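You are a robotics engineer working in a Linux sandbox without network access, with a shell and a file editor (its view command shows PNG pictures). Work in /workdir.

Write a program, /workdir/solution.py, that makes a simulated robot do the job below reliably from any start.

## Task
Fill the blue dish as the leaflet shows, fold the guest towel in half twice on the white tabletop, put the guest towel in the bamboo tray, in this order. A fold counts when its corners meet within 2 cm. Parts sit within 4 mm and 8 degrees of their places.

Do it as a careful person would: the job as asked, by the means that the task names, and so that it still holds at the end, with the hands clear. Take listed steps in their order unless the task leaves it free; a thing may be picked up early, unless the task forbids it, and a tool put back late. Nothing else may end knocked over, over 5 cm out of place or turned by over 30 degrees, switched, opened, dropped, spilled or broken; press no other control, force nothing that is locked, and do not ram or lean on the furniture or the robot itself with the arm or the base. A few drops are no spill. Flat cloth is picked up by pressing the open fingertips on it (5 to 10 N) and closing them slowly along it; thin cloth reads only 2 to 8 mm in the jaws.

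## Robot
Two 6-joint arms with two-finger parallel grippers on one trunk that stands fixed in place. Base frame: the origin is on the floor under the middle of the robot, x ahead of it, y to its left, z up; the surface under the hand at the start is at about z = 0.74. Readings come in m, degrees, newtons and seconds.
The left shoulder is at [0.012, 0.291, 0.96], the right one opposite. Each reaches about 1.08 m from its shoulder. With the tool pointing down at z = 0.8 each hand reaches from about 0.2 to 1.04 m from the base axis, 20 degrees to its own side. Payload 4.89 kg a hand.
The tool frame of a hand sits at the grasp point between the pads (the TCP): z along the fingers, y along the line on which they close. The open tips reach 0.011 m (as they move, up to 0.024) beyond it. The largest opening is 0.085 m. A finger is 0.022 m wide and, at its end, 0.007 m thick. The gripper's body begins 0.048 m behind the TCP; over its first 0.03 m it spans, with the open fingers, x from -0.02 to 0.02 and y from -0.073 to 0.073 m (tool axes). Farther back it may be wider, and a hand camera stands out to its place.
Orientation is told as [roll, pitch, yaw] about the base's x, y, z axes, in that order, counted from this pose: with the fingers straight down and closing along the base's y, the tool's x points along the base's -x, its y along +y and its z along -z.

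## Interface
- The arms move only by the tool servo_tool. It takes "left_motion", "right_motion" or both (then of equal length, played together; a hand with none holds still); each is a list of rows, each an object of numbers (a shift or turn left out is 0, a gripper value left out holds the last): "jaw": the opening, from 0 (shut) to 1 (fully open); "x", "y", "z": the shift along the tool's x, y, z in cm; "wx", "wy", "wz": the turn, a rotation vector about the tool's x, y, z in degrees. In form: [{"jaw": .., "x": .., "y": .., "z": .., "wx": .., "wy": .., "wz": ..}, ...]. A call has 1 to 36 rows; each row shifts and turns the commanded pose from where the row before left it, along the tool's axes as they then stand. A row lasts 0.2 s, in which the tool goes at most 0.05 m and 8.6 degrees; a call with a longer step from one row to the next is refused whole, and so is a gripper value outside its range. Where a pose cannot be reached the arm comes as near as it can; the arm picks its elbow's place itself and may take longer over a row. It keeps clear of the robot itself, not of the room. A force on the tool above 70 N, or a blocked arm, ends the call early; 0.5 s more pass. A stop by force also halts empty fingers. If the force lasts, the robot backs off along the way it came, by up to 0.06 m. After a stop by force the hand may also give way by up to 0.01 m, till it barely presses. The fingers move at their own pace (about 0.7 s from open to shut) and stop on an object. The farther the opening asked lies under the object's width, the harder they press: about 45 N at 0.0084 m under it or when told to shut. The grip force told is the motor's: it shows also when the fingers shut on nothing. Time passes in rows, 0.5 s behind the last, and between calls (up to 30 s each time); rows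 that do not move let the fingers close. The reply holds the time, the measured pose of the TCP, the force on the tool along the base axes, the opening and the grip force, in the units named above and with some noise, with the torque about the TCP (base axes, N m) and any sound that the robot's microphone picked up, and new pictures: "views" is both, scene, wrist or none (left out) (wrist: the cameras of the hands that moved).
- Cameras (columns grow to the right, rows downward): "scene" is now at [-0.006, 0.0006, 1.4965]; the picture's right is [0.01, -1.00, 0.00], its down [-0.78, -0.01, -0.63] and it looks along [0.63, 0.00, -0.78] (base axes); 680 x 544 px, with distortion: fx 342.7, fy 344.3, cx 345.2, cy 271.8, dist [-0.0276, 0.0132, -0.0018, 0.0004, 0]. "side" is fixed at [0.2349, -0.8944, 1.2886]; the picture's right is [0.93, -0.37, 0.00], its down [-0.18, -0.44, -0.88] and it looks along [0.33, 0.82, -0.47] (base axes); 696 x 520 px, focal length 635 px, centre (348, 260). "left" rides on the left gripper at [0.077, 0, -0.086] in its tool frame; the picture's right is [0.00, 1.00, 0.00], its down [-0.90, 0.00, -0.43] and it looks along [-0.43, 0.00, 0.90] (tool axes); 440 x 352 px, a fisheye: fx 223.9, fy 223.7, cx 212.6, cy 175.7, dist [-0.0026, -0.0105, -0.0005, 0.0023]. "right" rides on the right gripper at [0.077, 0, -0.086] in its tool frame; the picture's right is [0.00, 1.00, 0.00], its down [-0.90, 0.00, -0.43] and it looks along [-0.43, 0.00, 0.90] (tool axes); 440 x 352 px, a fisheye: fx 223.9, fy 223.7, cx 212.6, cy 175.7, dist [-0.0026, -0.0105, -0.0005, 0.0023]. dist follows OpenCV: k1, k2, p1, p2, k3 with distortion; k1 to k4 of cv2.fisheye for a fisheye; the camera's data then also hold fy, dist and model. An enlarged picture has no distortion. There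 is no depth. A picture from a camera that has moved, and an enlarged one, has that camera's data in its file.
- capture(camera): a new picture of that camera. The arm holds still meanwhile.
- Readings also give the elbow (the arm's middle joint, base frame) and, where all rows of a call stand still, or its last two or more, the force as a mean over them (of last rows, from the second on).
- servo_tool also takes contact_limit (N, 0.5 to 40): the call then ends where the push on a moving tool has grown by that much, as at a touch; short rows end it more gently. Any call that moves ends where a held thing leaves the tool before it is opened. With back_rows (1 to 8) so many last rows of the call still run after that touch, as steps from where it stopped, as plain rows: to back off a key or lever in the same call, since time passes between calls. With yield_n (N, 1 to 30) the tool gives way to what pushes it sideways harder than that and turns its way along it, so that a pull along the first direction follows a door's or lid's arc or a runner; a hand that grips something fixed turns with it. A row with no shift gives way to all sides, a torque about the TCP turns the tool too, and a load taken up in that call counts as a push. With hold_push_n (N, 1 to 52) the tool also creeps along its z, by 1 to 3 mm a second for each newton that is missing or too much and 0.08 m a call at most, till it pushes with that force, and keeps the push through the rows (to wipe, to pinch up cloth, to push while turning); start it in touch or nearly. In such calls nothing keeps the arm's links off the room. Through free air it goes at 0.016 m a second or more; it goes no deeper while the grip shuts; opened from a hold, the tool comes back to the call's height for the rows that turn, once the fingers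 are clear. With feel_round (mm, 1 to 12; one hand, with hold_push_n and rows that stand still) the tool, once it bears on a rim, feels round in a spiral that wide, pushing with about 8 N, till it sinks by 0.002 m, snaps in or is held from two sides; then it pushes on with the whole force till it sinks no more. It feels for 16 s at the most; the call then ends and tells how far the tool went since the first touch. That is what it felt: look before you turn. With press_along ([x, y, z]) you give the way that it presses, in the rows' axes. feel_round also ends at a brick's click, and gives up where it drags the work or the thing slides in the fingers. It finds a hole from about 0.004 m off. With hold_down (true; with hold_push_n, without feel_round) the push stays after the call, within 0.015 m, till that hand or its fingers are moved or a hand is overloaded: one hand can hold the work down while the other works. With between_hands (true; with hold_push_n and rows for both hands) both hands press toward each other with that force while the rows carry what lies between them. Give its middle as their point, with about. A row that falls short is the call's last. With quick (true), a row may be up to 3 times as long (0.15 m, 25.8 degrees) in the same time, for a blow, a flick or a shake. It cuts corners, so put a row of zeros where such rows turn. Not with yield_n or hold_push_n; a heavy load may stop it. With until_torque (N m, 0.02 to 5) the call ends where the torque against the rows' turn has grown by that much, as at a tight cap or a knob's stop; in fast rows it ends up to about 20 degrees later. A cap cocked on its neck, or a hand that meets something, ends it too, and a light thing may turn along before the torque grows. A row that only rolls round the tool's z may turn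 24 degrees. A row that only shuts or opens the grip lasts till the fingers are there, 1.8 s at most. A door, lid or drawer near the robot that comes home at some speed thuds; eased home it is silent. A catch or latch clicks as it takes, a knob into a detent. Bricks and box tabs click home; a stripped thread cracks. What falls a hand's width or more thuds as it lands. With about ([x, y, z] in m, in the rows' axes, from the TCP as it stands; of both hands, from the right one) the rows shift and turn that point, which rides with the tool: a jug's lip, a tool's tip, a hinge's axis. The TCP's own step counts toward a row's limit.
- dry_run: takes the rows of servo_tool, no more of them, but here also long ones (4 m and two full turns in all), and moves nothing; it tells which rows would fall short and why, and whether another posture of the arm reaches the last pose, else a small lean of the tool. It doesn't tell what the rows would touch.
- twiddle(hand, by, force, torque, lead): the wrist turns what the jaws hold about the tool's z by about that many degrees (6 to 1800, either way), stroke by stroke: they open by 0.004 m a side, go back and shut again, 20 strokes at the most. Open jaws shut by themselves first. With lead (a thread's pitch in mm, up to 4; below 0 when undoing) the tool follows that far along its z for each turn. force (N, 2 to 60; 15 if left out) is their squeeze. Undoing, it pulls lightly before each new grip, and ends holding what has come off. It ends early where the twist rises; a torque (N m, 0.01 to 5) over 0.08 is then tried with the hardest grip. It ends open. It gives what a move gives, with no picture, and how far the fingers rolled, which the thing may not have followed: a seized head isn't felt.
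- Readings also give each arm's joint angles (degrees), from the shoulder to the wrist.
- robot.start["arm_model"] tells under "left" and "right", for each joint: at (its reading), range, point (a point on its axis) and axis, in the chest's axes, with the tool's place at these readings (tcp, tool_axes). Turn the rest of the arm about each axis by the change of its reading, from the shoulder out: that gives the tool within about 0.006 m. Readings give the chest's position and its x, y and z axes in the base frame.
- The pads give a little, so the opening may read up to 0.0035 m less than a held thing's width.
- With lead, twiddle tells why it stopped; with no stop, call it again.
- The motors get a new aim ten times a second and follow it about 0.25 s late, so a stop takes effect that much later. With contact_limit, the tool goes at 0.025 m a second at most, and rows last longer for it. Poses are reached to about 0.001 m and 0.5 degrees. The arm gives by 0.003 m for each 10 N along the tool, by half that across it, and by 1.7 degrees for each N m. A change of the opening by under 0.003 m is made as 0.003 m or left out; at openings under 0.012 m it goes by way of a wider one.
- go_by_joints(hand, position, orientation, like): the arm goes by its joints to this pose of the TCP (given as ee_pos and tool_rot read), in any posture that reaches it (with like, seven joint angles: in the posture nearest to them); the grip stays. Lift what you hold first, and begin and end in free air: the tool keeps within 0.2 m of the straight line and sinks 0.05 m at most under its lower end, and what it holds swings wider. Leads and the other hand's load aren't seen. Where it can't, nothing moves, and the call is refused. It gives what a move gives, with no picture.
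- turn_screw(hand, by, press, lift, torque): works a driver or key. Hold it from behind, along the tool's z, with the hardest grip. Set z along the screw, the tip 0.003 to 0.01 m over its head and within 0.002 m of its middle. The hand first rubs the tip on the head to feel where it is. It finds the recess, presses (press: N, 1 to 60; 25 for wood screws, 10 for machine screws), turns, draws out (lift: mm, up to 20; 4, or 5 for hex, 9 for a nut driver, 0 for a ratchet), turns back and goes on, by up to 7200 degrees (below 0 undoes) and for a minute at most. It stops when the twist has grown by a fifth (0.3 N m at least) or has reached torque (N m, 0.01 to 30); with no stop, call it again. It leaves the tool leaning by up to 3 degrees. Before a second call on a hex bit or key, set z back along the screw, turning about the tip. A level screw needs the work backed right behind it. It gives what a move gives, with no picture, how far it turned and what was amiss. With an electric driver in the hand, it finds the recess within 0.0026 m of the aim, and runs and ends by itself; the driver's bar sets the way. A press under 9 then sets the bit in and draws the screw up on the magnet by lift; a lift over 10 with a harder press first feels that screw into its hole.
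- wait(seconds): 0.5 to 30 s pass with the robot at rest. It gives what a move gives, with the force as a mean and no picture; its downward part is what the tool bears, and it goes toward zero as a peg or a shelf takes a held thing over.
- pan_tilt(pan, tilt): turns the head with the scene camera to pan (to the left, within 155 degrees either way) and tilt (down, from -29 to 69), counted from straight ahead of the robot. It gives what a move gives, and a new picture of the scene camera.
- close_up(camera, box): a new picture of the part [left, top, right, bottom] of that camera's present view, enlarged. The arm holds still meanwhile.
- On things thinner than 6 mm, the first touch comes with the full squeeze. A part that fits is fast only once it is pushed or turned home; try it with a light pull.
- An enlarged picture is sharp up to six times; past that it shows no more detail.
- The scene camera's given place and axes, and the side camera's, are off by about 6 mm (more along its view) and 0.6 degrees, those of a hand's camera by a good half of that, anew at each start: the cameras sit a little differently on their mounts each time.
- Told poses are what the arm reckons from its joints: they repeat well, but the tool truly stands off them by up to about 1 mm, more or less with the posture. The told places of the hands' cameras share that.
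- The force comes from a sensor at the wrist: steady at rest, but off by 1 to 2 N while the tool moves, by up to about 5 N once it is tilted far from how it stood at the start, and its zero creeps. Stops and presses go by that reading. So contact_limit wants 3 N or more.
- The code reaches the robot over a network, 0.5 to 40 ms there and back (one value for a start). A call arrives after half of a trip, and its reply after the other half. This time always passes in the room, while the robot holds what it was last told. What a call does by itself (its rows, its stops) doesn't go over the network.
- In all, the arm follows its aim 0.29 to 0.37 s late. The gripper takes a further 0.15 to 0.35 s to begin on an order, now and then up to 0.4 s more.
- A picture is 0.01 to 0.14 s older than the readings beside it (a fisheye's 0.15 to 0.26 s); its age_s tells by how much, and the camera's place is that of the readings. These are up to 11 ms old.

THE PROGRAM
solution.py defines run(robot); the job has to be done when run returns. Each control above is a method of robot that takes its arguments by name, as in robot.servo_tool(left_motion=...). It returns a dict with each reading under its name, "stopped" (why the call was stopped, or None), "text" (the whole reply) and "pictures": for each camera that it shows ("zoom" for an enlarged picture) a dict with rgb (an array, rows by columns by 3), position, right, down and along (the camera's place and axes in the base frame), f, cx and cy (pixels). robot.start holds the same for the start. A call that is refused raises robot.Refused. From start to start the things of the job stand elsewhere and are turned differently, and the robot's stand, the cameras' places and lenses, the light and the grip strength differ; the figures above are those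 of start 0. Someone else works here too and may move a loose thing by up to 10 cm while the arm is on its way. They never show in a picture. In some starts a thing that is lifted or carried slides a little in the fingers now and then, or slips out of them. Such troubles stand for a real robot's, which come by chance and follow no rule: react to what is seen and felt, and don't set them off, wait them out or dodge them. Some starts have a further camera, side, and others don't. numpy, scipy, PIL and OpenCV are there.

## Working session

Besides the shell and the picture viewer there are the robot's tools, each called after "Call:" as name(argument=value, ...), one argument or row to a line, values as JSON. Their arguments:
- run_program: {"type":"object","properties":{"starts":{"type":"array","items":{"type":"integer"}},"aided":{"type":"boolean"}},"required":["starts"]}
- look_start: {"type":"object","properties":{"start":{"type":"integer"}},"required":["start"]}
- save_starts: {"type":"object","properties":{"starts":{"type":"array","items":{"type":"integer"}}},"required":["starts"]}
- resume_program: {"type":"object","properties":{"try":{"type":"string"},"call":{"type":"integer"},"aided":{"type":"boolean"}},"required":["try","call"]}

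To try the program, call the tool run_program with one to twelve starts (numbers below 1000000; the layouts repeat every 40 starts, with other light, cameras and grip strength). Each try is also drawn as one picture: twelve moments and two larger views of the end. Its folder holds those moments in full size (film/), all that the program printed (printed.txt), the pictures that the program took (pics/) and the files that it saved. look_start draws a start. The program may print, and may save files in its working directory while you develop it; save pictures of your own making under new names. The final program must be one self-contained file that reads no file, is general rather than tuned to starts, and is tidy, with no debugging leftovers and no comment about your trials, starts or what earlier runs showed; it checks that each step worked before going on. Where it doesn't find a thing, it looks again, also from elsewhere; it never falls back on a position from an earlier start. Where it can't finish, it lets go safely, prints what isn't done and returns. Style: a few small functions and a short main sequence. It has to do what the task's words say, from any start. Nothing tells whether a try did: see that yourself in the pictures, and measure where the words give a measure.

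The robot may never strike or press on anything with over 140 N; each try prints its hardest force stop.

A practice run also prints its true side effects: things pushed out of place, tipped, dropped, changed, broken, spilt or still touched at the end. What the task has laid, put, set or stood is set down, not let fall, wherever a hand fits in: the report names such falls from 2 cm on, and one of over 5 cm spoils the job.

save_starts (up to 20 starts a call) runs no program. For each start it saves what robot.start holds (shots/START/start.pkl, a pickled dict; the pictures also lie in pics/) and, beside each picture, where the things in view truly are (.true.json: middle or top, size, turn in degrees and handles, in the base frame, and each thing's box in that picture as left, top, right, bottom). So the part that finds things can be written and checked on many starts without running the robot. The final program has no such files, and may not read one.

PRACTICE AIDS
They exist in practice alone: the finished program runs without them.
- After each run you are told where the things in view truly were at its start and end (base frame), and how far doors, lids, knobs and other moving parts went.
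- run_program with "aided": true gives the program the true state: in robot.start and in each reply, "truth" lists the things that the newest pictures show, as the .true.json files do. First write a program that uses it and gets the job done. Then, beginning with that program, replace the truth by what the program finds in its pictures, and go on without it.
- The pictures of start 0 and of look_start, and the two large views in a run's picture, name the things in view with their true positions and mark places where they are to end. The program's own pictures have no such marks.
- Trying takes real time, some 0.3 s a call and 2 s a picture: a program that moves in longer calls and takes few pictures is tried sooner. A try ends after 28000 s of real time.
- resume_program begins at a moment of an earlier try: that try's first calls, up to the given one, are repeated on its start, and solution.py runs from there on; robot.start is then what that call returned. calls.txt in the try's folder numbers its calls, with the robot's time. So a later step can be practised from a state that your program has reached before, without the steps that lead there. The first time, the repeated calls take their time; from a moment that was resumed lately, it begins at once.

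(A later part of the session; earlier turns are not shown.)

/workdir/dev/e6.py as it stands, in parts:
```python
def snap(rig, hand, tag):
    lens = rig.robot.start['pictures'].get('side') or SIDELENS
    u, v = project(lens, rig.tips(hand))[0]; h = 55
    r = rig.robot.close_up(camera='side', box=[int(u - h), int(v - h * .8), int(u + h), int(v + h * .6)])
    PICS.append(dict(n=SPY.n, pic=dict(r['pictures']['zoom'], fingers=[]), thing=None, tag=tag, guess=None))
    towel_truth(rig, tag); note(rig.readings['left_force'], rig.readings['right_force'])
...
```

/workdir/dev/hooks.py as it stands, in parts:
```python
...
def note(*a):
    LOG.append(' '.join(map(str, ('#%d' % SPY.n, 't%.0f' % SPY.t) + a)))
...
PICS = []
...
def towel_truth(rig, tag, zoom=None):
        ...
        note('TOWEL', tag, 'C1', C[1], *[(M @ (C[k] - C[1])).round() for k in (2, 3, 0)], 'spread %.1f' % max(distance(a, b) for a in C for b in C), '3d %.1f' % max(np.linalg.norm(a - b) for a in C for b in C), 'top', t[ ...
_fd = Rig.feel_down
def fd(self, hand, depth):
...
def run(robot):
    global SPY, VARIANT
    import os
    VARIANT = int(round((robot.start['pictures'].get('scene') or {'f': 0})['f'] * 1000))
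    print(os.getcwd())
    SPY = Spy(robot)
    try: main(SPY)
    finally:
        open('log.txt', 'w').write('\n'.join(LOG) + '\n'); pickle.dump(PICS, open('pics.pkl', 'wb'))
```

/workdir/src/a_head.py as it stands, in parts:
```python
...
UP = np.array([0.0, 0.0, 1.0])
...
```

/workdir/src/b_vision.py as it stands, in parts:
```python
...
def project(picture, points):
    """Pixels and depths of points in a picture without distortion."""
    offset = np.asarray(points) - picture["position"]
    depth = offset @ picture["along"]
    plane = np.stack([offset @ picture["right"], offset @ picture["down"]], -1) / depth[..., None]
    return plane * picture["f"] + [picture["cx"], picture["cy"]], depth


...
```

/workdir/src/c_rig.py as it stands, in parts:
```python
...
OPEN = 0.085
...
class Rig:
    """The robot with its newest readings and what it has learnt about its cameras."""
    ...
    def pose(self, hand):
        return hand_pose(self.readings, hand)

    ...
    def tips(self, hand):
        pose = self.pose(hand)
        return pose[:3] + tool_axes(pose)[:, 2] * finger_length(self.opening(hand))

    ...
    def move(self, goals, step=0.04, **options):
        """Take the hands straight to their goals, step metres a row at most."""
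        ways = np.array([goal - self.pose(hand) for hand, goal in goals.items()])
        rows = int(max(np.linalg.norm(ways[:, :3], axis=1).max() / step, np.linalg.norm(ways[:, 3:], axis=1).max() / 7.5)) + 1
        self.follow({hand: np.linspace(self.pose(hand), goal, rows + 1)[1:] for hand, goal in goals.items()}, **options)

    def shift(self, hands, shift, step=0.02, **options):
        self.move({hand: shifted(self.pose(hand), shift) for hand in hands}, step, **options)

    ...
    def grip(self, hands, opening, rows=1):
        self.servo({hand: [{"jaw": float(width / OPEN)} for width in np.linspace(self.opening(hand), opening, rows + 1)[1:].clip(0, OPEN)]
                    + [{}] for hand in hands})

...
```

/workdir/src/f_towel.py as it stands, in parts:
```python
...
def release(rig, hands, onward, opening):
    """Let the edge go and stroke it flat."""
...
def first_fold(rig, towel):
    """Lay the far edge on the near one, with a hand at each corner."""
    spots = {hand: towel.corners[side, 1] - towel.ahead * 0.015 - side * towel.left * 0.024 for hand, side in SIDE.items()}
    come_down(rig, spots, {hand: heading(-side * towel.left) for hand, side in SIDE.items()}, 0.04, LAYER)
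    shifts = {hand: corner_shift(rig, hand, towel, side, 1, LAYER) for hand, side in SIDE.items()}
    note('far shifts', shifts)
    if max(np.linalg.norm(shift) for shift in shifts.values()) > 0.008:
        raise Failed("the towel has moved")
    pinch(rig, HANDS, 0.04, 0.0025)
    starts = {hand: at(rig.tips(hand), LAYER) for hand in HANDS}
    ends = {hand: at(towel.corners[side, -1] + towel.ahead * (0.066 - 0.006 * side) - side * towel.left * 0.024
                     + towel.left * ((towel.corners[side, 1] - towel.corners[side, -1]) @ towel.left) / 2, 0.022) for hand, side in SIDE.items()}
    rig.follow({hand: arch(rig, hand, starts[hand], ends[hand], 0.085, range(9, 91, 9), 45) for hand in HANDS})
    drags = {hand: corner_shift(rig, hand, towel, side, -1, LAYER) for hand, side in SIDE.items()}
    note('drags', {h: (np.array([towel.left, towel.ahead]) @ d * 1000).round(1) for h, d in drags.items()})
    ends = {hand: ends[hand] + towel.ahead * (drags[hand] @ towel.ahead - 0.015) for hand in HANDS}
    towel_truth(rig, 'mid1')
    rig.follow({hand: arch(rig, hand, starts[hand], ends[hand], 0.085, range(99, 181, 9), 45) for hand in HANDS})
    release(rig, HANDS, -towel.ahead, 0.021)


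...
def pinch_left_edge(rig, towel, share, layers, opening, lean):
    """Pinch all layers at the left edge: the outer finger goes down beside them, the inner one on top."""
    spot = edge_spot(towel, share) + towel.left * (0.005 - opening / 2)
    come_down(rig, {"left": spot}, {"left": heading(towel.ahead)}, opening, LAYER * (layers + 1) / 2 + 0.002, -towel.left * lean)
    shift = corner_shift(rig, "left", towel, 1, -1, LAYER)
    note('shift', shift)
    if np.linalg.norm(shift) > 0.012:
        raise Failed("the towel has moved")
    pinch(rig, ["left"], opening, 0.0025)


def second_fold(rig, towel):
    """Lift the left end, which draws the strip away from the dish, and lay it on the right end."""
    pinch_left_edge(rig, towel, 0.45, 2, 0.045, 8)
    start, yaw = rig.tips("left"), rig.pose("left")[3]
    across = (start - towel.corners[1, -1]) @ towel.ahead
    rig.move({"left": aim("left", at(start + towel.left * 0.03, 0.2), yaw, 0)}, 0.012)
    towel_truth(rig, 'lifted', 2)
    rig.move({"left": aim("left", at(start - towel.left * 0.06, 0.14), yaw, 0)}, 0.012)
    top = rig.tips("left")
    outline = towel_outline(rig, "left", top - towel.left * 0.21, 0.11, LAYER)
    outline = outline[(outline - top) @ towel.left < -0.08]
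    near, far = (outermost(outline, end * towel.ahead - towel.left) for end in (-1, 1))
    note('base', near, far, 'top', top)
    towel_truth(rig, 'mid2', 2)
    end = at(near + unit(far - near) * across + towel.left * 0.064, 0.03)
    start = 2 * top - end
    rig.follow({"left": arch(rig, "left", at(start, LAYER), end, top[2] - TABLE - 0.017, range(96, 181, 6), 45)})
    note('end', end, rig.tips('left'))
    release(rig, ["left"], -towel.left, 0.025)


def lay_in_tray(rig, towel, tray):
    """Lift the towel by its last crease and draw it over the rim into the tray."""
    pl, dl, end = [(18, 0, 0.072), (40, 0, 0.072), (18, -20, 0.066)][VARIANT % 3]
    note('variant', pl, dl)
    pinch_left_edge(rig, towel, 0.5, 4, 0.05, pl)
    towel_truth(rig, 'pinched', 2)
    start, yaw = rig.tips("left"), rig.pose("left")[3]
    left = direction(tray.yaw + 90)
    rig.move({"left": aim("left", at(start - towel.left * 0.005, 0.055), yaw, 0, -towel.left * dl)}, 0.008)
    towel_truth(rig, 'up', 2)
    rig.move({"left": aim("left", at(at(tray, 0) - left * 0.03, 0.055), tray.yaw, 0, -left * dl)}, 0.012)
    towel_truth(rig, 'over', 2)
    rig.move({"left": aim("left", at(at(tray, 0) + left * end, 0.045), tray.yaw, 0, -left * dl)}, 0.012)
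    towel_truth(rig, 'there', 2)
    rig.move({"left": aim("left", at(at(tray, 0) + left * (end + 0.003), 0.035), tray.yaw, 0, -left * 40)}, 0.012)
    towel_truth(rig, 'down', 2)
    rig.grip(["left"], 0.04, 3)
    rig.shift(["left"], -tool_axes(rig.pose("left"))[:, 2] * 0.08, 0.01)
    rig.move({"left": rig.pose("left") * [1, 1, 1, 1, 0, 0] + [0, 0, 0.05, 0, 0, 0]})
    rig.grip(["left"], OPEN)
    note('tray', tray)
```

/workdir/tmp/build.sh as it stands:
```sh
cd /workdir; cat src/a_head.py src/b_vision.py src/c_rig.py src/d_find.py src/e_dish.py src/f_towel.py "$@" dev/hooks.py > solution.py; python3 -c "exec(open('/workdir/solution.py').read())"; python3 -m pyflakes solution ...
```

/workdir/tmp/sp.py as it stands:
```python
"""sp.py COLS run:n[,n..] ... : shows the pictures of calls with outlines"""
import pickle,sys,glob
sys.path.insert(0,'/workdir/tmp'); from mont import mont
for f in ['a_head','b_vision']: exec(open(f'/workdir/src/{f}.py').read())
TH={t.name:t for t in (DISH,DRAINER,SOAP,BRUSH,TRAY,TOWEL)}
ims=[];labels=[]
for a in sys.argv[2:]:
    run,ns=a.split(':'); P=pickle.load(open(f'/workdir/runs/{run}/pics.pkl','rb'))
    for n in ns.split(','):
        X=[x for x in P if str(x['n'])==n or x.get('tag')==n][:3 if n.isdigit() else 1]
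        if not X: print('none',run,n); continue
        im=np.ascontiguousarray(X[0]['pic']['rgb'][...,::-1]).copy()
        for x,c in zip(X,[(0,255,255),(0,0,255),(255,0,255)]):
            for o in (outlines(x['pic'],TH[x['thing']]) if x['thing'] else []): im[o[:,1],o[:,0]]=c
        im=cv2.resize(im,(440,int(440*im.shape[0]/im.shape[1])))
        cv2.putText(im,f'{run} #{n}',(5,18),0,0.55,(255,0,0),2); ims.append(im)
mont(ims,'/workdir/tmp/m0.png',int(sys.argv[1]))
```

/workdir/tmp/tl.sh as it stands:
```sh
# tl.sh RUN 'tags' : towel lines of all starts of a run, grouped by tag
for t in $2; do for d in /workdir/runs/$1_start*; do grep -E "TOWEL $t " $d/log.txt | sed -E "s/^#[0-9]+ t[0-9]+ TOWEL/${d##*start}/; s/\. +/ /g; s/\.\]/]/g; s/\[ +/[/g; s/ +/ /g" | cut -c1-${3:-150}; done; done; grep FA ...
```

View /workdir/tmp/m0.png

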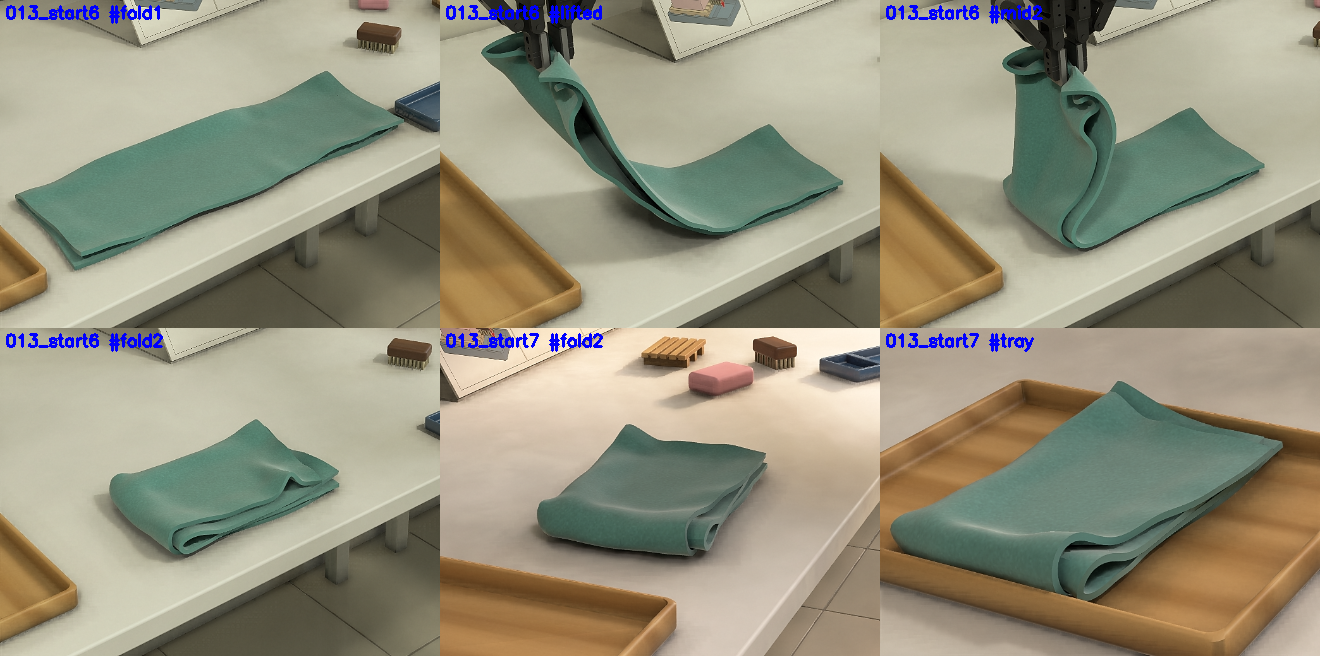

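Call:
run_program(
  starts=[0,1,2,3,4,5,6,7,8],
  aided=true,
)

```text
start 0: the program ran to its end; ended at 191 s after 97 calls; force stops 0; side effects: none; picture: runs/014_start0/film.png
truly, at the start (base frame, m): guest dish middle [0.462, -0.348, 0.748], turned -84.0 degrees; slatted drainer middle [0.561, -0.303, 0.748], turned 93.0 degrees; guest soap middle [0.716, -0.311, 0.751], turned -67.0 degrees; guest nailbrush middle [0.64, -0.495, 0.754], turned -67.0 degrees; guest towel middle [0.637, 0.018, 0.743], its own corners [[0.47, 0.218, 0.743], [0.522, -0.2, 0.743], [0.797, -0.177, 0.743], [0.745, 0.241, 0.743]], 100% lying open; white tabletop top [0.72, 0.0, 0.74], turned -90.0 degrees; bamboo tray top [0.58, 0.385, 0.745], turned -90.0 degrees; leaflet middle [0.912, -0.191, 0.873], turned -92.0 degrees; bamboo tray middle [0.58, 0.385, 0.751], turned -90.0 degrees
truly, at the end (base frame, m): guest dish middle [0.462, -0.348, 0.748], turned -84.0 degrees; slatted drainer middle [0.561, -0.303, 0.748], turned 93.0 degrees; guest soap middle [0.716, -0.311, 0.751], turned -67.0 degrees; guest nailbrush middle [0.64, -0.495, 0.754], turned -67.0 degrees; guest towel middle [0.574, 0.384, 0.758], its own corners [[0.513, 0.297, 0.766], [0.504, 0.288, 0.748], [0.502, 0.285, 0.754], [0.517, 0.28, 0.759]], 26% lying open; white tabletop top [0.72, 0.0, 0.74], turned -90.0 degrees; bamboo tray top [0.58, 0.385, 0.745], turned -90.0 degrees; bamboo tray middle [0.58, 0.385, 0.751], turned -90.0 degrees
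/workdir/runs/014_start0

start 1: the program ran to its end; ended at 180 s after 95 calls; force stops 0; side effects: none; picture: runs/014_start1/film.png
truly, at the start (base frame, m): guest dish middle [0.625, -0.335, 0.748], turned -80.0 degrees; slatted drainer middle [0.762, -0.271, 0.748], turned -36.0 degrees; guest soap middle [0.811, -0.5, 0.751], turned 130.0 degrees; guest nailbrush middle [0.854, -0.27, 0.754], turned 165.0 degrees; guest towel middle [0.74, -0.001, 0.743], its own corners [[0.571, 0.198, 0.743], [0.625, -0.22, 0.743], [0.9, -0.196, 0.743], [0.847, 0.222, 0.743]], 100% lying open; white tabletop top [0.87, 0.0, 0.74], turned -90.0 degrees; bamboo tray top [0.73, 0.385, 0.745], turned -90.0 degrees; bamboo tray middle [0.73, 0.385, 0.751], turned -90.0 degrees
truly, at the end (base frame, m): guest dish middle [0.625, -0.335, 0.748], turned -80.0 degrees; slatted drainer middle [0.762, -0.271, 0.748], turned -36.0 degrees; guest soap middle [0.811, -0.5, 0.751], turned 130.0 degrees; guest nailbrush middle [0.854, -0.27, 0.754], turned 165.0 degrees; guest towel middle [0.726, 0.393, 0.758], its own corners [[0.66, 0.297, 0.766], [0.665, 0.292, 0.748], [0.662, 0.292, 0.754], [0.666, 0.29, 0.759]], 26% lying open; white tabletop top [0.87, 0.0, 0.74], turned -90.0 degrees; bamboo tray top [0.73, 0.385, 0.745], turned -90.0 degrees; bamboo tray middle [0.73, 0.385, 0.751], turned -90.0 degrees
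/workdir/runs/014_start1

start 2: the program ran to its end; ended at 148 s after 83 calls; force stops 0; side effects: none; picture: runs/014_start2/film.png
truly, at the start (base frame, m): guest dish middle [0.537, -0.416, 0.748], turned 70.0 degrees; slatted drainer middle [0.786, -0.249, 0.748], turned 144.0 degrees; guest soap middle [0.5, -0.275, 0.751], turned -163.0 degrees; guest nailbrush middle [0.673, -0.313, 0.754], turned -122.0 degrees; guest towel middle [0.599, 0.076, 0.743], its own corners [[0.439, 0.281, 0.743], [0.477, -0.138, 0.743], [0.753, -0.124, 0.743], [0.715, 0.295, 0.743]], 100% lying open; white tabletop top [0.77, 0.05, 0.74], turned -90.0 degrees; bamboo tray top [0.63, 0.435, 0.745], turned -90.0 degrees; bamboo tray middle [0.63, 0.435, 0.751], turned -90.0 degrees
truly, at the end (base frame, m): guest dish middle [0.537, -0.416, 0.748], turned 70.0 degrees; slatted drainer middle [0.786, -0.249, 0.748], turned 144.0 degrees; guest soap middle [0.5, -0.275, 0.751], turned -163.0 degrees; guest nailbrush middle [0.673, -0.313, 0.754], turned -122.0 degrees; guest towel middle [0.627, 0.431, 0.758], its own corners [[0.554, 0.344, 0.767], [0.564, 0.329, 0.752], [0.56, 0.33, 0.757], [0.561, 0.332, 0.763]], 27% lying open; white tabletop top [0.77, 0.05, 0.74], turned -90.0 degrees; bamboo tray top [0.63, 0.435, 0.745], turned -90.0 degrees; bamboo tray middle [0.63, 0.435, 0.751], turned -90.0 degrees
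/workdir/runs/014_start2

start 3: the program ran to its end; ended at 176 s after 95 calls; force stops 0; side effects: none; picture: runs/014_start3/film.png
truly, at the start (base frame, m): guest dish middle [0.579, -0.284, 0.748], turned -170.0 degrees; slatted drainer middle [0.806, -0.357, 0.748], turned -49.0 degrees; guest soap middle [0.757, -0.528, 0.751], turned -43.0 degrees; guest nailbrush middle [0.772, -0.256, 0.754], turned -41.0 degrees; guest towel middle [0.69, -0.001, 0.743], its own corners [[0.521, 0.198, 0.743], [0.575, -0.22, 0.743], [0.85, -0.196, 0.743], [0.797, 0.222, 0.743]], 100% lying open; white tabletop top [0.82, 0.0, 0.74], turned -90.0 degrees; bamboo tray top [0.68, 0.385, 0.745], turned -90.0 degrees; bamboo tray middle [0.68, 0.385, 0.751], turned -90.0 degrees
truly, at the end (base frame, m): guest dish middle [0.579, -0.284, 0.748], turned -170.0 degrees; slatted drainer middle [0.806, -0.357, 0.748], turned -49.0 degrees; guest soap middle [0.757, -0.528, 0.751], turned -43.0 degrees; guest nailbrush middle [0.772, -0.256, 0.754], turned -41.0 degrees; guest towel middle [0.674, 0.394, 0.758], its own corners [[0.601, 0.303, 0.765], [0.612, 0.296, 0.748], [0.604, 0.295, 0.754], [0.606, 0.295, 0.76]], 26% lying open; white tabletop top [0.82, 0.0, 0.74], turned -90.0 degrees; bamboo tray top [0.68, 0.385, 0.745], turned -90.0 degrees; bamboo tray middle [0.68, 0.385, 0.751], turned -90.0 degrees
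/workdir/runs/014_start3

start 4: the program ran to its end; ended at 155 s after 79 calls; force stops 0; side effects: guest towel is still touched; picture: runs/014_start4/film.png
truly, at the start (base frame, m): guest dish middle [0.627, -0.428, 0.748], turned 171.0 degrees; slatted drainer middle [0.768, -0.341, 0.748], turned 93.0 degrees; guest soap middle [0.868, -0.37, 0.751], turned -74.0 degrees; guest nailbrush middle [0.72, -0.527, 0.754], turned 33.0 degrees; guest towel middle [0.715, -0.028, 0.743], its own corners [[0.554, 0.176, 0.743], [0.594, -0.243, 0.743], [0.87, -0.227, 0.743], [0.829, 0.191, 0.743]], 100% lying open; white tabletop top [0.87, -0.05, 0.74], turned -90.0 degrees; bamboo tray top [0.73, 0.335, 0.745], turned -90.0 degrees; bamboo tray middle [0.73, 0.335, 0.751], turned -90.0 degrees
truly, at the end (base frame, m): guest dish middle [0.627, -0.428, 0.748], turned 171.0 degrees; slatted drainer middle [0.768, -0.341, 0.748], turned 93.0 degrees; guest soap middle [0.868, -0.37, 0.751], turned -74.0 degrees; guest nailbrush middle [0.72, -0.527, 0.754], turned 33.0 degrees; guest towel middle [0.629, 0.021, 0.753], its own corners [[0.561, -0.068, 0.763], [0.564, -0.071, 0.743], [0.562, -0.071, 0.749], [0.576, -0.093, 0.749]], 27% lying open; white tabletop top [0.87, -0.05, 0.74], turned -90.0 degrees; bamboo tray top [0.73, 0.335, 0.745], turned -90.0 degrees; bamboo tray middle [0.73, 0.335, 0.751], turned -90.0 degrees
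/workdir/runs/014_start4
FAILED the towel has moved

start 5: the program ran to its end; ended at 177 s after 95 calls; force stops 0; side effects: none; picture: runs/014_start5/film.png
truly, at the start (base frame, m): guest dish middle [0.687, -0.36, 0.748], turned 52.0 degrees; slatted drainer middle [0.771, -0.196, 0.748], turned -167.0 degrees; guest soap middle [0.945, -0.158, 0.751], turned 134.0 degrees; guest nailbrush middle [0.806, -0.352, 0.754], turned 5.0 degrees; guest towel middle [0.782, 0.11, 0.743], its own corners [[0.627, 0.319, 0.743], [0.655, -0.101, 0.743], [0.931, -0.094, 0.743], [0.903, 0.326, 0.743]], 100% lying open; white tabletop top [0.92, 0.1, 0.74], turned -90.0 degrees; bamboo tray top [0.78, 0.485, 0.745], turned -90.0 degrees; bamboo tray middle [0.78, 0.485, 0.751], turned -90.0 degrees
truly, at the end (base frame, m): guest dish middle [0.687, -0.36, 0.748], turned 52.0 degrees; slatted drainer middle [0.771, -0.196, 0.748], turned -167.0 degrees; guest soap middle [0.945, -0.158, 0.751], turned 134.0 degrees; guest nailbrush middle [0.806, -0.352, 0.754], turned 5.0 degrees; guest towel middle [0.773, 0.492, 0.758], its own corners [[0.695, 0.403, 0.765], [0.706, 0.398, 0.748], [0.702, 0.398, 0.753], [0.701, 0.396, 0.759]], 27% lying open; white tabletop top [0.92, 0.1, 0.74], turned -90.0 degrees; bamboo tray top [0.78, 0.485, 0.745], turned -90.0 degrees; bamboo tray middle [0.78, 0.485, 0.751], turned -90.0 degrees
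/workdir/runs/014_start5

start 6: the program ran to its end; ended at 202 s after 97 calls; force stops 0; side effects: none; picture: runs/014_start6/film.png
truly, at the start (base frame, m): guest dish middle [0.623, -0.224, 0.748], turned -90.0 degrees; slatted drainer middle [0.815, -0.47, 0.748], turned 75.0 degrees; guest soap middle [0.911, -0.383, 0.751], turned 136.0 degrees; guest nailbrush middle [0.795, -0.274, 0.754], turned 117.0 degrees; guest towel middle [0.831, 0.063, 0.743], its own corners [[0.661, 0.261, 0.743], [0.717, -0.157, 0.743], [0.992, -0.131, 0.743], [0.936, 0.286, 0.743]], 100% lying open; white tabletop top [0.92, 0.05, 0.74], turned -90.0 degrees; bamboo tray top [0.78, 0.435, 0.745], turned -90.0 degrees
truly, at the end (base frame, m): guest dish middle [0.623, -0.224, 0.748], turned -90.0 degrees; slatted drainer middle [0.815, -0.47, 0.748], turned 75.0 degrees; guest soap middle [0.911, -0.383, 0.751], turned 136.0 degrees; guest nailbrush middle [0.795, -0.274, 0.754], turned 117.0 degrees; guest towel middle [0.774, 0.433, 0.758], its own corners [[0.706, 0.343, 0.766], [0.709, 0.332, 0.748], [0.705, 0.331, 0.754], [0.714, 0.331, 0.759]], 26% lying open; white tabletop top [0.92, 0.05, 0.74], turned -90.0 degrees; bamboo tray top [0.78, 0.435, 0.745], turned -90.0 degrees; bamboo tray middle [0.78, 0.435, 0.751], turned -90.0 degrees
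/workdir/runs/014_start6

start 7: the program ran to its end; ended at 167 s after 95 calls; force stops 0; side effects: none; picture: runs/014_start7/film.png
truly, at the start (base frame, m): guest dish middle [0.464, -0.47, 0.748], turned 60.0 degrees; slatted drainer middle [0.708, -0.415, 0.748], turned -84.0 degrees; guest soap middle [0.608, -0.32, 0.751], turned 71.0 degrees; guest nailbrush middle [0.586, -0.438, 0.754], turned 52.0 degrees; guest towel middle [0.606, -0.043, 0.743], its own corners [[0.422, 0.141, 0.743], [0.509, -0.27, 0.743], [0.781, -0.224, 0.743], [0.694, 0.188, 0.743]], 100% lying open; white tabletop top [0.72, -0.05, 0.74], turned -90.0 degrees; bamboo tray top [0.58, 0.335, 0.745], turned -90.0 degrees; bamboo tray middle [0.58, 0.335, 0.751], turned -90.0 degrees
truly, at the end (base frame, m): guest dish middle [0.464, -0.47, 0.748], turned 60.0 degrees; slatted drainer middle [0.708, -0.415, 0.748], turned -84.0 degrees; guest soap middle [0.608, -0.32, 0.751], turned 71.0 degrees; guest nailbrush middle [0.586, -0.438, 0.754], turned 52.0 degrees; guest towel middle [0.577, 0.338, 0.757], its own corners [[0.515, 0.233, 0.765], [0.517, 0.24, 0.748], [0.514, 0.24, 0.754], [0.526, 0.229, 0.756]], 26% lying open; white tabletop top [0.72, -0.05, 0.74], turned -90.0 degrees; bamboo tray top [0.58, 0.335, 0.745], turned -90.0 degrees; bamboo tray middle [0.58, 0.335, 0.751], turned -90.0 degrees
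/workdir/runs/014_start7

start 8: the program ran to its end; ended at 182 s after 97 calls; force stops 0; side effects: none; picture: runs/014_start8/film.png
truly, at the start (base frame, m): guest dish middle [0.605, -0.273, 0.748], turned 179.0 degrees; slatted drainer middle [0.706, -0.457, 0.748], turned 132.0 degrees; guest soap middle [0.745, -0.205, 0.751], turned -100.0 degrees; guest nailbrush middle [0.842, -0.24, 0.754], turned -65.0 degrees; guest towel middle [0.745, 0.05, 0.743], its own corners [[0.571, 0.244, 0.743], [0.636, -0.172, 0.743], [0.91, -0.14, 0.743], [0.845, 0.276, 0.743]], 100% lying open; white tabletop top [0.82, 0.05, 0.74], turned -90.0 degrees; bamboo tray top [0.68, 0.435, 0.745], turned -90.0 degrees; bamboo tray middle [0.68, 0.435, 0.751], turned -90.0 degrees
truly, at the end (base frame, m): guest dish middle [0.605, -0.273, 0.748], turned 179.0 degrees; slatted drainer middle [0.706, -0.457, 0.748], turned 132.0 degrees; guest soap middle [0.745, -0.205, 0.751], turned -100.0 degrees; guest nailbrush middle [0.842, -0.24, 0.754], turned -65.0 degrees; guest towel middle [0.675, 0.433, 0.758], its own corners [[0.611, 0.345, 0.768], [0.61, 0.331, 0.748], [0.605, 0.331, 0.755], [0.61, 0.333, 0.761]], 26% lying open; white tabletop top [0.82, 0.05, 0.74], turned -90.0 degrees; bamboo tray top [0.68, 0.435, 0.745], turned -90.0 degrees; bamboo tray middle [0.68, 0.435, 0.751], turned -90.0 degrees
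/workdir/runs/014_start8
```

```bash
cd /workdir; grep -h variant runs/014_start*/log.txt | awk '{printf "%s/%s ",$4,$5}'; echo; sh tmp/tl.sh 014 'fold1 fold2 pinched there tray' 90; grep -E 'shift' runs/014_start4/log.txt;  python3 tmp/sp.py 3 014_start4:fold1,mid2,fold2,failed,77,78
```

```text
40/0 18/-20 40/0 18/-20 18/-20 18/-20 40/0 18/-20 40/0 
0 fold1 C0 [492 242 744] C1 [485 -180 743] 3-0 [-8 0 10] 2-1 [-1 -2 10] top 0.759
1 fold1 C0 [579 239 744] C1 [579 -182 743] 3-0 [-8 1 10] 2-1 [-1 -1 13] top 0.759
2 fold1 C0 [460 285 744] C1 [495 -136 743] 3-0 [-5 4 9] 2-1 [1 -3 11] top 0.759
3 fold1 C0 [525 239 744] C1 [529 -183 743] 3-0 [-8 1 9] 2-1 [0 -6 12] top 0.76
4 fold1 C0 [579 191 744] C1 [578 -231 743] 3-0 [-7 3 10] 2-1 [-0 -1 11] top 0.759
5 fold1 C0 [628 339 744] C1 [630 -83 743] 3-0 [-6 2 10] 2-1 [1 -2 12] top 0.759
6 fold1 C0 [631 292 744] C1 [624 -130 743] 3-0 [-10 2 12] 2-1 [-3 -2 9] top 0.759
7 fold1 C0 [444 186 744] C1 [493 -233 743] 3-0 [-5 3 10] 2-1 [0 -1 13] top 0.759
8 fold1 C0 [525 290 744] C1 [526 -132 743] 3-0 [-6 1 10] 2-1 [1 -3 14] top 0.759
0 fold2 C1 [481 -28 743] [-2 -2 6] [-11 15 11] [13 10 19] spread 24.5 3d 25.8 top 0.772 0.
1 fold2 C1 [576 -29 743] [-1 -2 6] [-3 3 11] [3 0 18] spread 6.7 3d 18.2 top 0.774 0.27 [0
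2 fold2 C1 [476 17 743] [1 -4 6] [-8 -1 12] [4 -6 18] spread 12.5 3d 19.2 top 0.773 0.28 [
3 fold2 C1 [527 -31 743] [0 -7 6] [-2 -3 11] [7 -7 17] spread 9.9 3d 19.7 top 0.773 0.27 [
4 fold2 C1 [564 -71 743] [-0 -2 6] [-22 12 6] [4 -3 21] spread 30.0 3d 33.6 top 0.781 0.27
5 fold2 C1 [623 69 743] [1 -3 5] [-7 1 10] [3 -5 17] spread 11.7 3d 18.0 top 0.773 0.28 [0
6 fold2 C1 [620 24 743] [-2 -2 6] [-8 7 10] [-0 1 18] spread 10.8 3d 18.0 top 0.773 0.27 [
7 fold2 C1 [466 -77 743] [-1 -3 6] [-10 7 9] [0 -3 17] spread 14.2 3d 17.3 top 0.772 0.27 
8 fold2 C1 [521 22 743] [1 -5 6] [-7 3 12] [8 8 21] spread 15.8 3d 23.9 top 0.773 0.27 [0.
0 pinched C1 [481 -29 743] [-1 -2 6] [-10 15 11] [13 9 20] spread 23.8 3d 25.5 top 0.771 0
1 pinched C1 [578 -19 743] [-1 -2 6] [-1 2 11] [12 -3 17] spread 13.9 3d 21.0 top 0.783 0.
2 pinched C1 [476 17 743] [0 -4 6] [-8 -2 14] [9 -9 18] spread 18.4 3d 22.1 top 0.777 0.27
3 pinched C1 [529 -22 743] [0 -8 6] [1 -6 12] [16 -11 17] spread 19.4 3d 25.8 top 0.783 0.
5 pinched C1 [624 78 743] [1 -3 5] [-2 -3 11] [11 -8 17] spread 13.9 3d 21.8 top 0.781 0.2
6 pinched C1 [621 23 743] [-3 -3 6] [-8 6 10] [6 -2 18] spread 16.1 3d 19.1 top 0.775 0.25
7 pinched C1 [466 -69 743] [0 -3 6] [-10 7 9] [1 -3 17] spread 14.9 3d 17.3 top 0.778 0.25
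8 pinched C1 [522 20 743] [1 -6 6] [-7 3 12] [8 7 20] spread 15.5 3d 22.6 top 0.772 0.26 [
0 there C1 [504 288 748] [-3 -2 6] [-8 13 11] [10 9 18] spread 18.4 3d 22.5 top 0.805 0.24
1 there C1 [665 293 748] [-1 -3 6] [-3 1 11] [5 -5 18] spread 10.0 3d 19.3 top 0.814 0.22 
2 there C1 [564 329 752] [1 -4 5] [3 -4 11] [15 -10 15] spread 18.0 3d 23.5 top 0.8 0.25 [
3 there C1 [612 296 748] [-0 -8 6] [-1 -6 12] [7 -11 18] spread 13.6 3d 22.6 top 0.812 0.2
5 there C1 [705 398 748] [1 -3 5] [-3 -5 11] [5 -11 17] spread 11.7 3d 20.6 top 0.814 0.23
6 there C1 [708 332 748] [-1 -3 6] [0 6 11] [10 -2 18] spread 12.8 3d 20.7 top 0.803 0.24 
7 there C1 [517 240 748] [0 -3 6] [-11 8 8] [-7 -1 17] spread 16.3 3d 18.4 top 0.815 0.22 
8 there C1 [610 331 748] [-0 -5 7] [2 -0 14] [15 1 20] spread 16.2 3d 25.0 top 0.804 0.24 
0 tray C1 [504 288 748] [-3 -2 6] [-8 13 11] [9 9 18] spread 17.5 3d 22.0 top 0.78 0.26 [0
1 tray C1 [665 292 748] [0 -3 6] [-2 1 11] [5 -5 18] spread 9.2 3d 19.3 top 0.782 0.26 [0.
2 tray C1 [564 329 752] [1 -4 5] [3 -3 11] [15 -10 15] spread 18.0 3d 23.5 top 0.782 0.27 
3 tray C1 [612 296 748] [-1 -8 6] [-1 -6 12] [7 -11 17] spread 13.0 3d 21.4 top 0.786 0.26
5 tray C1 [706 398 748] [-0 -4 5] [-2 -5 11] [4 -11 17] spread 12.1 3d 20.9 top 0.787 0.27
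6 tray C1 [709 332 748] [-1 -4 6] [-1 5 11] [11 -3 18] spread 14.4 3d 21.3 top 0.781 0.26 
7 tray C1 [517 240 748] [0 -3 6] [-12 8 8] [-7 -2 17] spread 16.3 3d 18.5 top 0.775 0.26 [
8 tray C1 [610 331 748] [-0 -5 7] [2 -0 13] [14 1 20] spread 15.2 3d 24.4 top 0.779 0.26 [
/workdir/runs/014_start4/log.txt:#78 t155 FAILED the towel has moved
#41 t81 far shifts {'left': array([0.001, 0.003, 0.   ]), 'right': array([ 0.002, -0.003,  0.   ])}
#59 t116 shift [-0.002  0.004  0.   ]
#78 t155 shift [0.01  0.011 0.   ]
none 014_start4 77
```

View /workdir/tmp/m0.png

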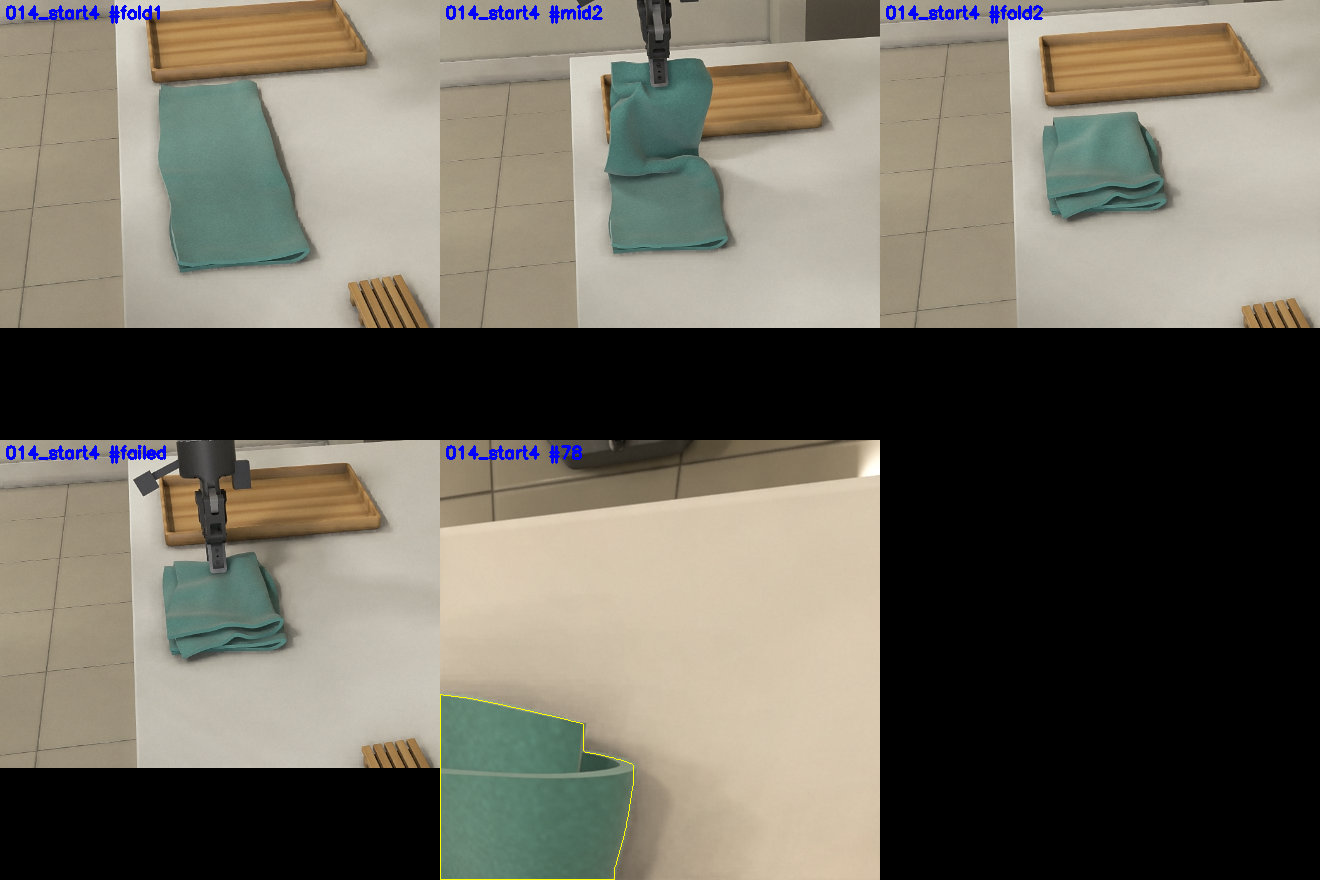

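```bash
cd /workdir; python3 - <<'E'
s=open('src/f_towel.py').read()
s=s.replace('''
                     + towel.left * ((towel.corners[side, 1] - towel.corners[side, -1]) @ towel.left) / 2, 0.022)''','''
                     + towel.left * ((towel.corners[side, 1] - towel.corners[side, -1]) @ towel.left) * (0.5 + 0.3 * side), 0.022)''')
s=s.replace("pl, dl, end = [(18, 0, 0.072), (40, 0, 0.072), (18, -20, 0.066)][VARIANT % 3]\n    note('variant', pl, dl)","pl, dl, end = 25, -20, 0.062")
s=s.replace("    if np.linalg.norm(shift) > 0.012:","    if np.linalg.norm(shift) > 0.025:")
s=s.replace("    pinch_left_edge(rig, towel, 0.45, 2, 0.045, 8)\n","""    share, w, pl = [(0.45, 0.045, 8), (0.45, 0.032, 12), (0.32, 0.045, 8)][VARIANT % 3]
    note('variant', share, w, pl)
    pinch_left_edge(rig, towel, share, 2, w, pl)
    snap(rig, 'p2')
""")
s=s.replace("towel_truth(rig, 'lifted', 2)","snap(rig, 'lifted')")
s=s.replace("towel.left * 0.064, 0.03)","towel.left * (0.064 - (0.045 - w) * 0.7), 0.03)")
s=s.replace("""    release(rig, ["left"], -towel.left, 0.025)""","""    snap(rig, 'end2')
    rig.grip(["left"], 0.025); snap(rig, 'open2')
    rig.shift(["left"], -towel.left * 0.03, 0.008); snap(rig, 'rake2')
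    rig.shift(["left"], -towel.left * 0.04, 0.008); snap(rig, 'raked2')
    rig.shift(["left"], UP * 0.06)
    rig.move({"left": rig.pose("left") * [1, 1, 1, 1, 0, 0] + [0, 0, 0.05, 0, 0, 0]})
    rig.grip(["left"], OPEN)""")
for t in ('up','over','down'): s=s.replace("    towel_truth(rig, '%s', 2)\n"%t,"")
open('src/f_towel.py','w').write(s)
s=open('dev/hooks.py').read()
s=s.replace("    VARIANT = int(round((robot.start['pictures'].get('scene') or {'f': 0})['f'] * 1000))\n    print(os.getcwd())\n","    VARIANT = int(os.getcwd().split('start')[-1].split('_')[0])\n")
s=s.replace("_fd = Rig.feel_down","""def snap(rig, tag, hand='left'):
    lens = rig.robot.start['pictures'].get('side')
    if lens:
        (u, v), d = project(lens, rig.tips(hand)); h = 0.1 * lens['f'] / d
        r = rig.robot.close_up(camera='side', box=[int(max(0, u - h)), int(max(0, v - h * .6)), int(min(696, u + h)), int(min(520, v + h * .9))])
        PICS.append(dict(n=SPY.n, pic=dict(r['pictures']['zoom'], fingers=[]), thing=None, tag=tag, guess=None))
    towel_truth(rig, tag)
_fd = Rig.feel_down""")
open('dev/hooks.py','w').write(s)
E
sh tmp/build.sh dev/m_towel.py; python3 - <<'E'
import pickle
for s in range(20):
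    p=pickle.load(open(f'/workdir/shots/{s}/start.pkl','rb'))['pictures']
    print(s, [round(x,2) for x in p['side']['position']] if 'side' in p else None, end='; ')
E
```

```text
0 [np.float64(0.23), np.float64(-0.89), np.float64(1.29)]; 1 [np.float64(0.24), np.float64(0.89), np.float64(1.11)]; 2 [np.float64(0.16), np.float64(1.25), np.float64(1.3)]; 3 [np.float64(0.28), np.float64(0.9), np.float64(1.16)]; 4 [np.float64(0.57), np.float64(-1.0), np.float64(1.32)]; 5 [np.float64(-0.1), np.float64(-0.92), np.float64(1.42)]; 6 [np.float64(-0.03), np.float64(0.62), np.float64(1.3)]; 7 [np.float64(0.13), np.float64(0.87), np.float64(1.12)]; 8 [np.float64(-0.0), np.float64(0.75), np.float64(1.16)]; 9 [np.float64(0.23), np.float64(0.89), np.float64(1.11)]; 10 [np.float64(0.15), np.float64(1.14), np.float64(1.18)]; 11 [np.float64(0.18), np.float64(0.89), np.float64(1.12)]; 12 [np.float64(0.3), np.float64(-0.92), np.float64(1.24)]; 13 [np.float64(0.1), np.float64(0.82), np.float64(1.22)]; 14 [np.float64(0.22), np.float64(-0.82), np.float64(1.14)]; 15 [np.float64(0.02), np.float64(-1.09), np.float64(1.42)]; 16 [np.float64(0.03), np.float64(-0.78), np.float64(1.2)]; 17 [np.float64(0.11), np.float64(1.13), np.float64(1.28)]; 18 [np.float64(0.38), np.float64(0.92), np.float64(1.09)]; 19 [np.float64(0.07), np.float64(-0.76), np.float64(1.32)]; 
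```

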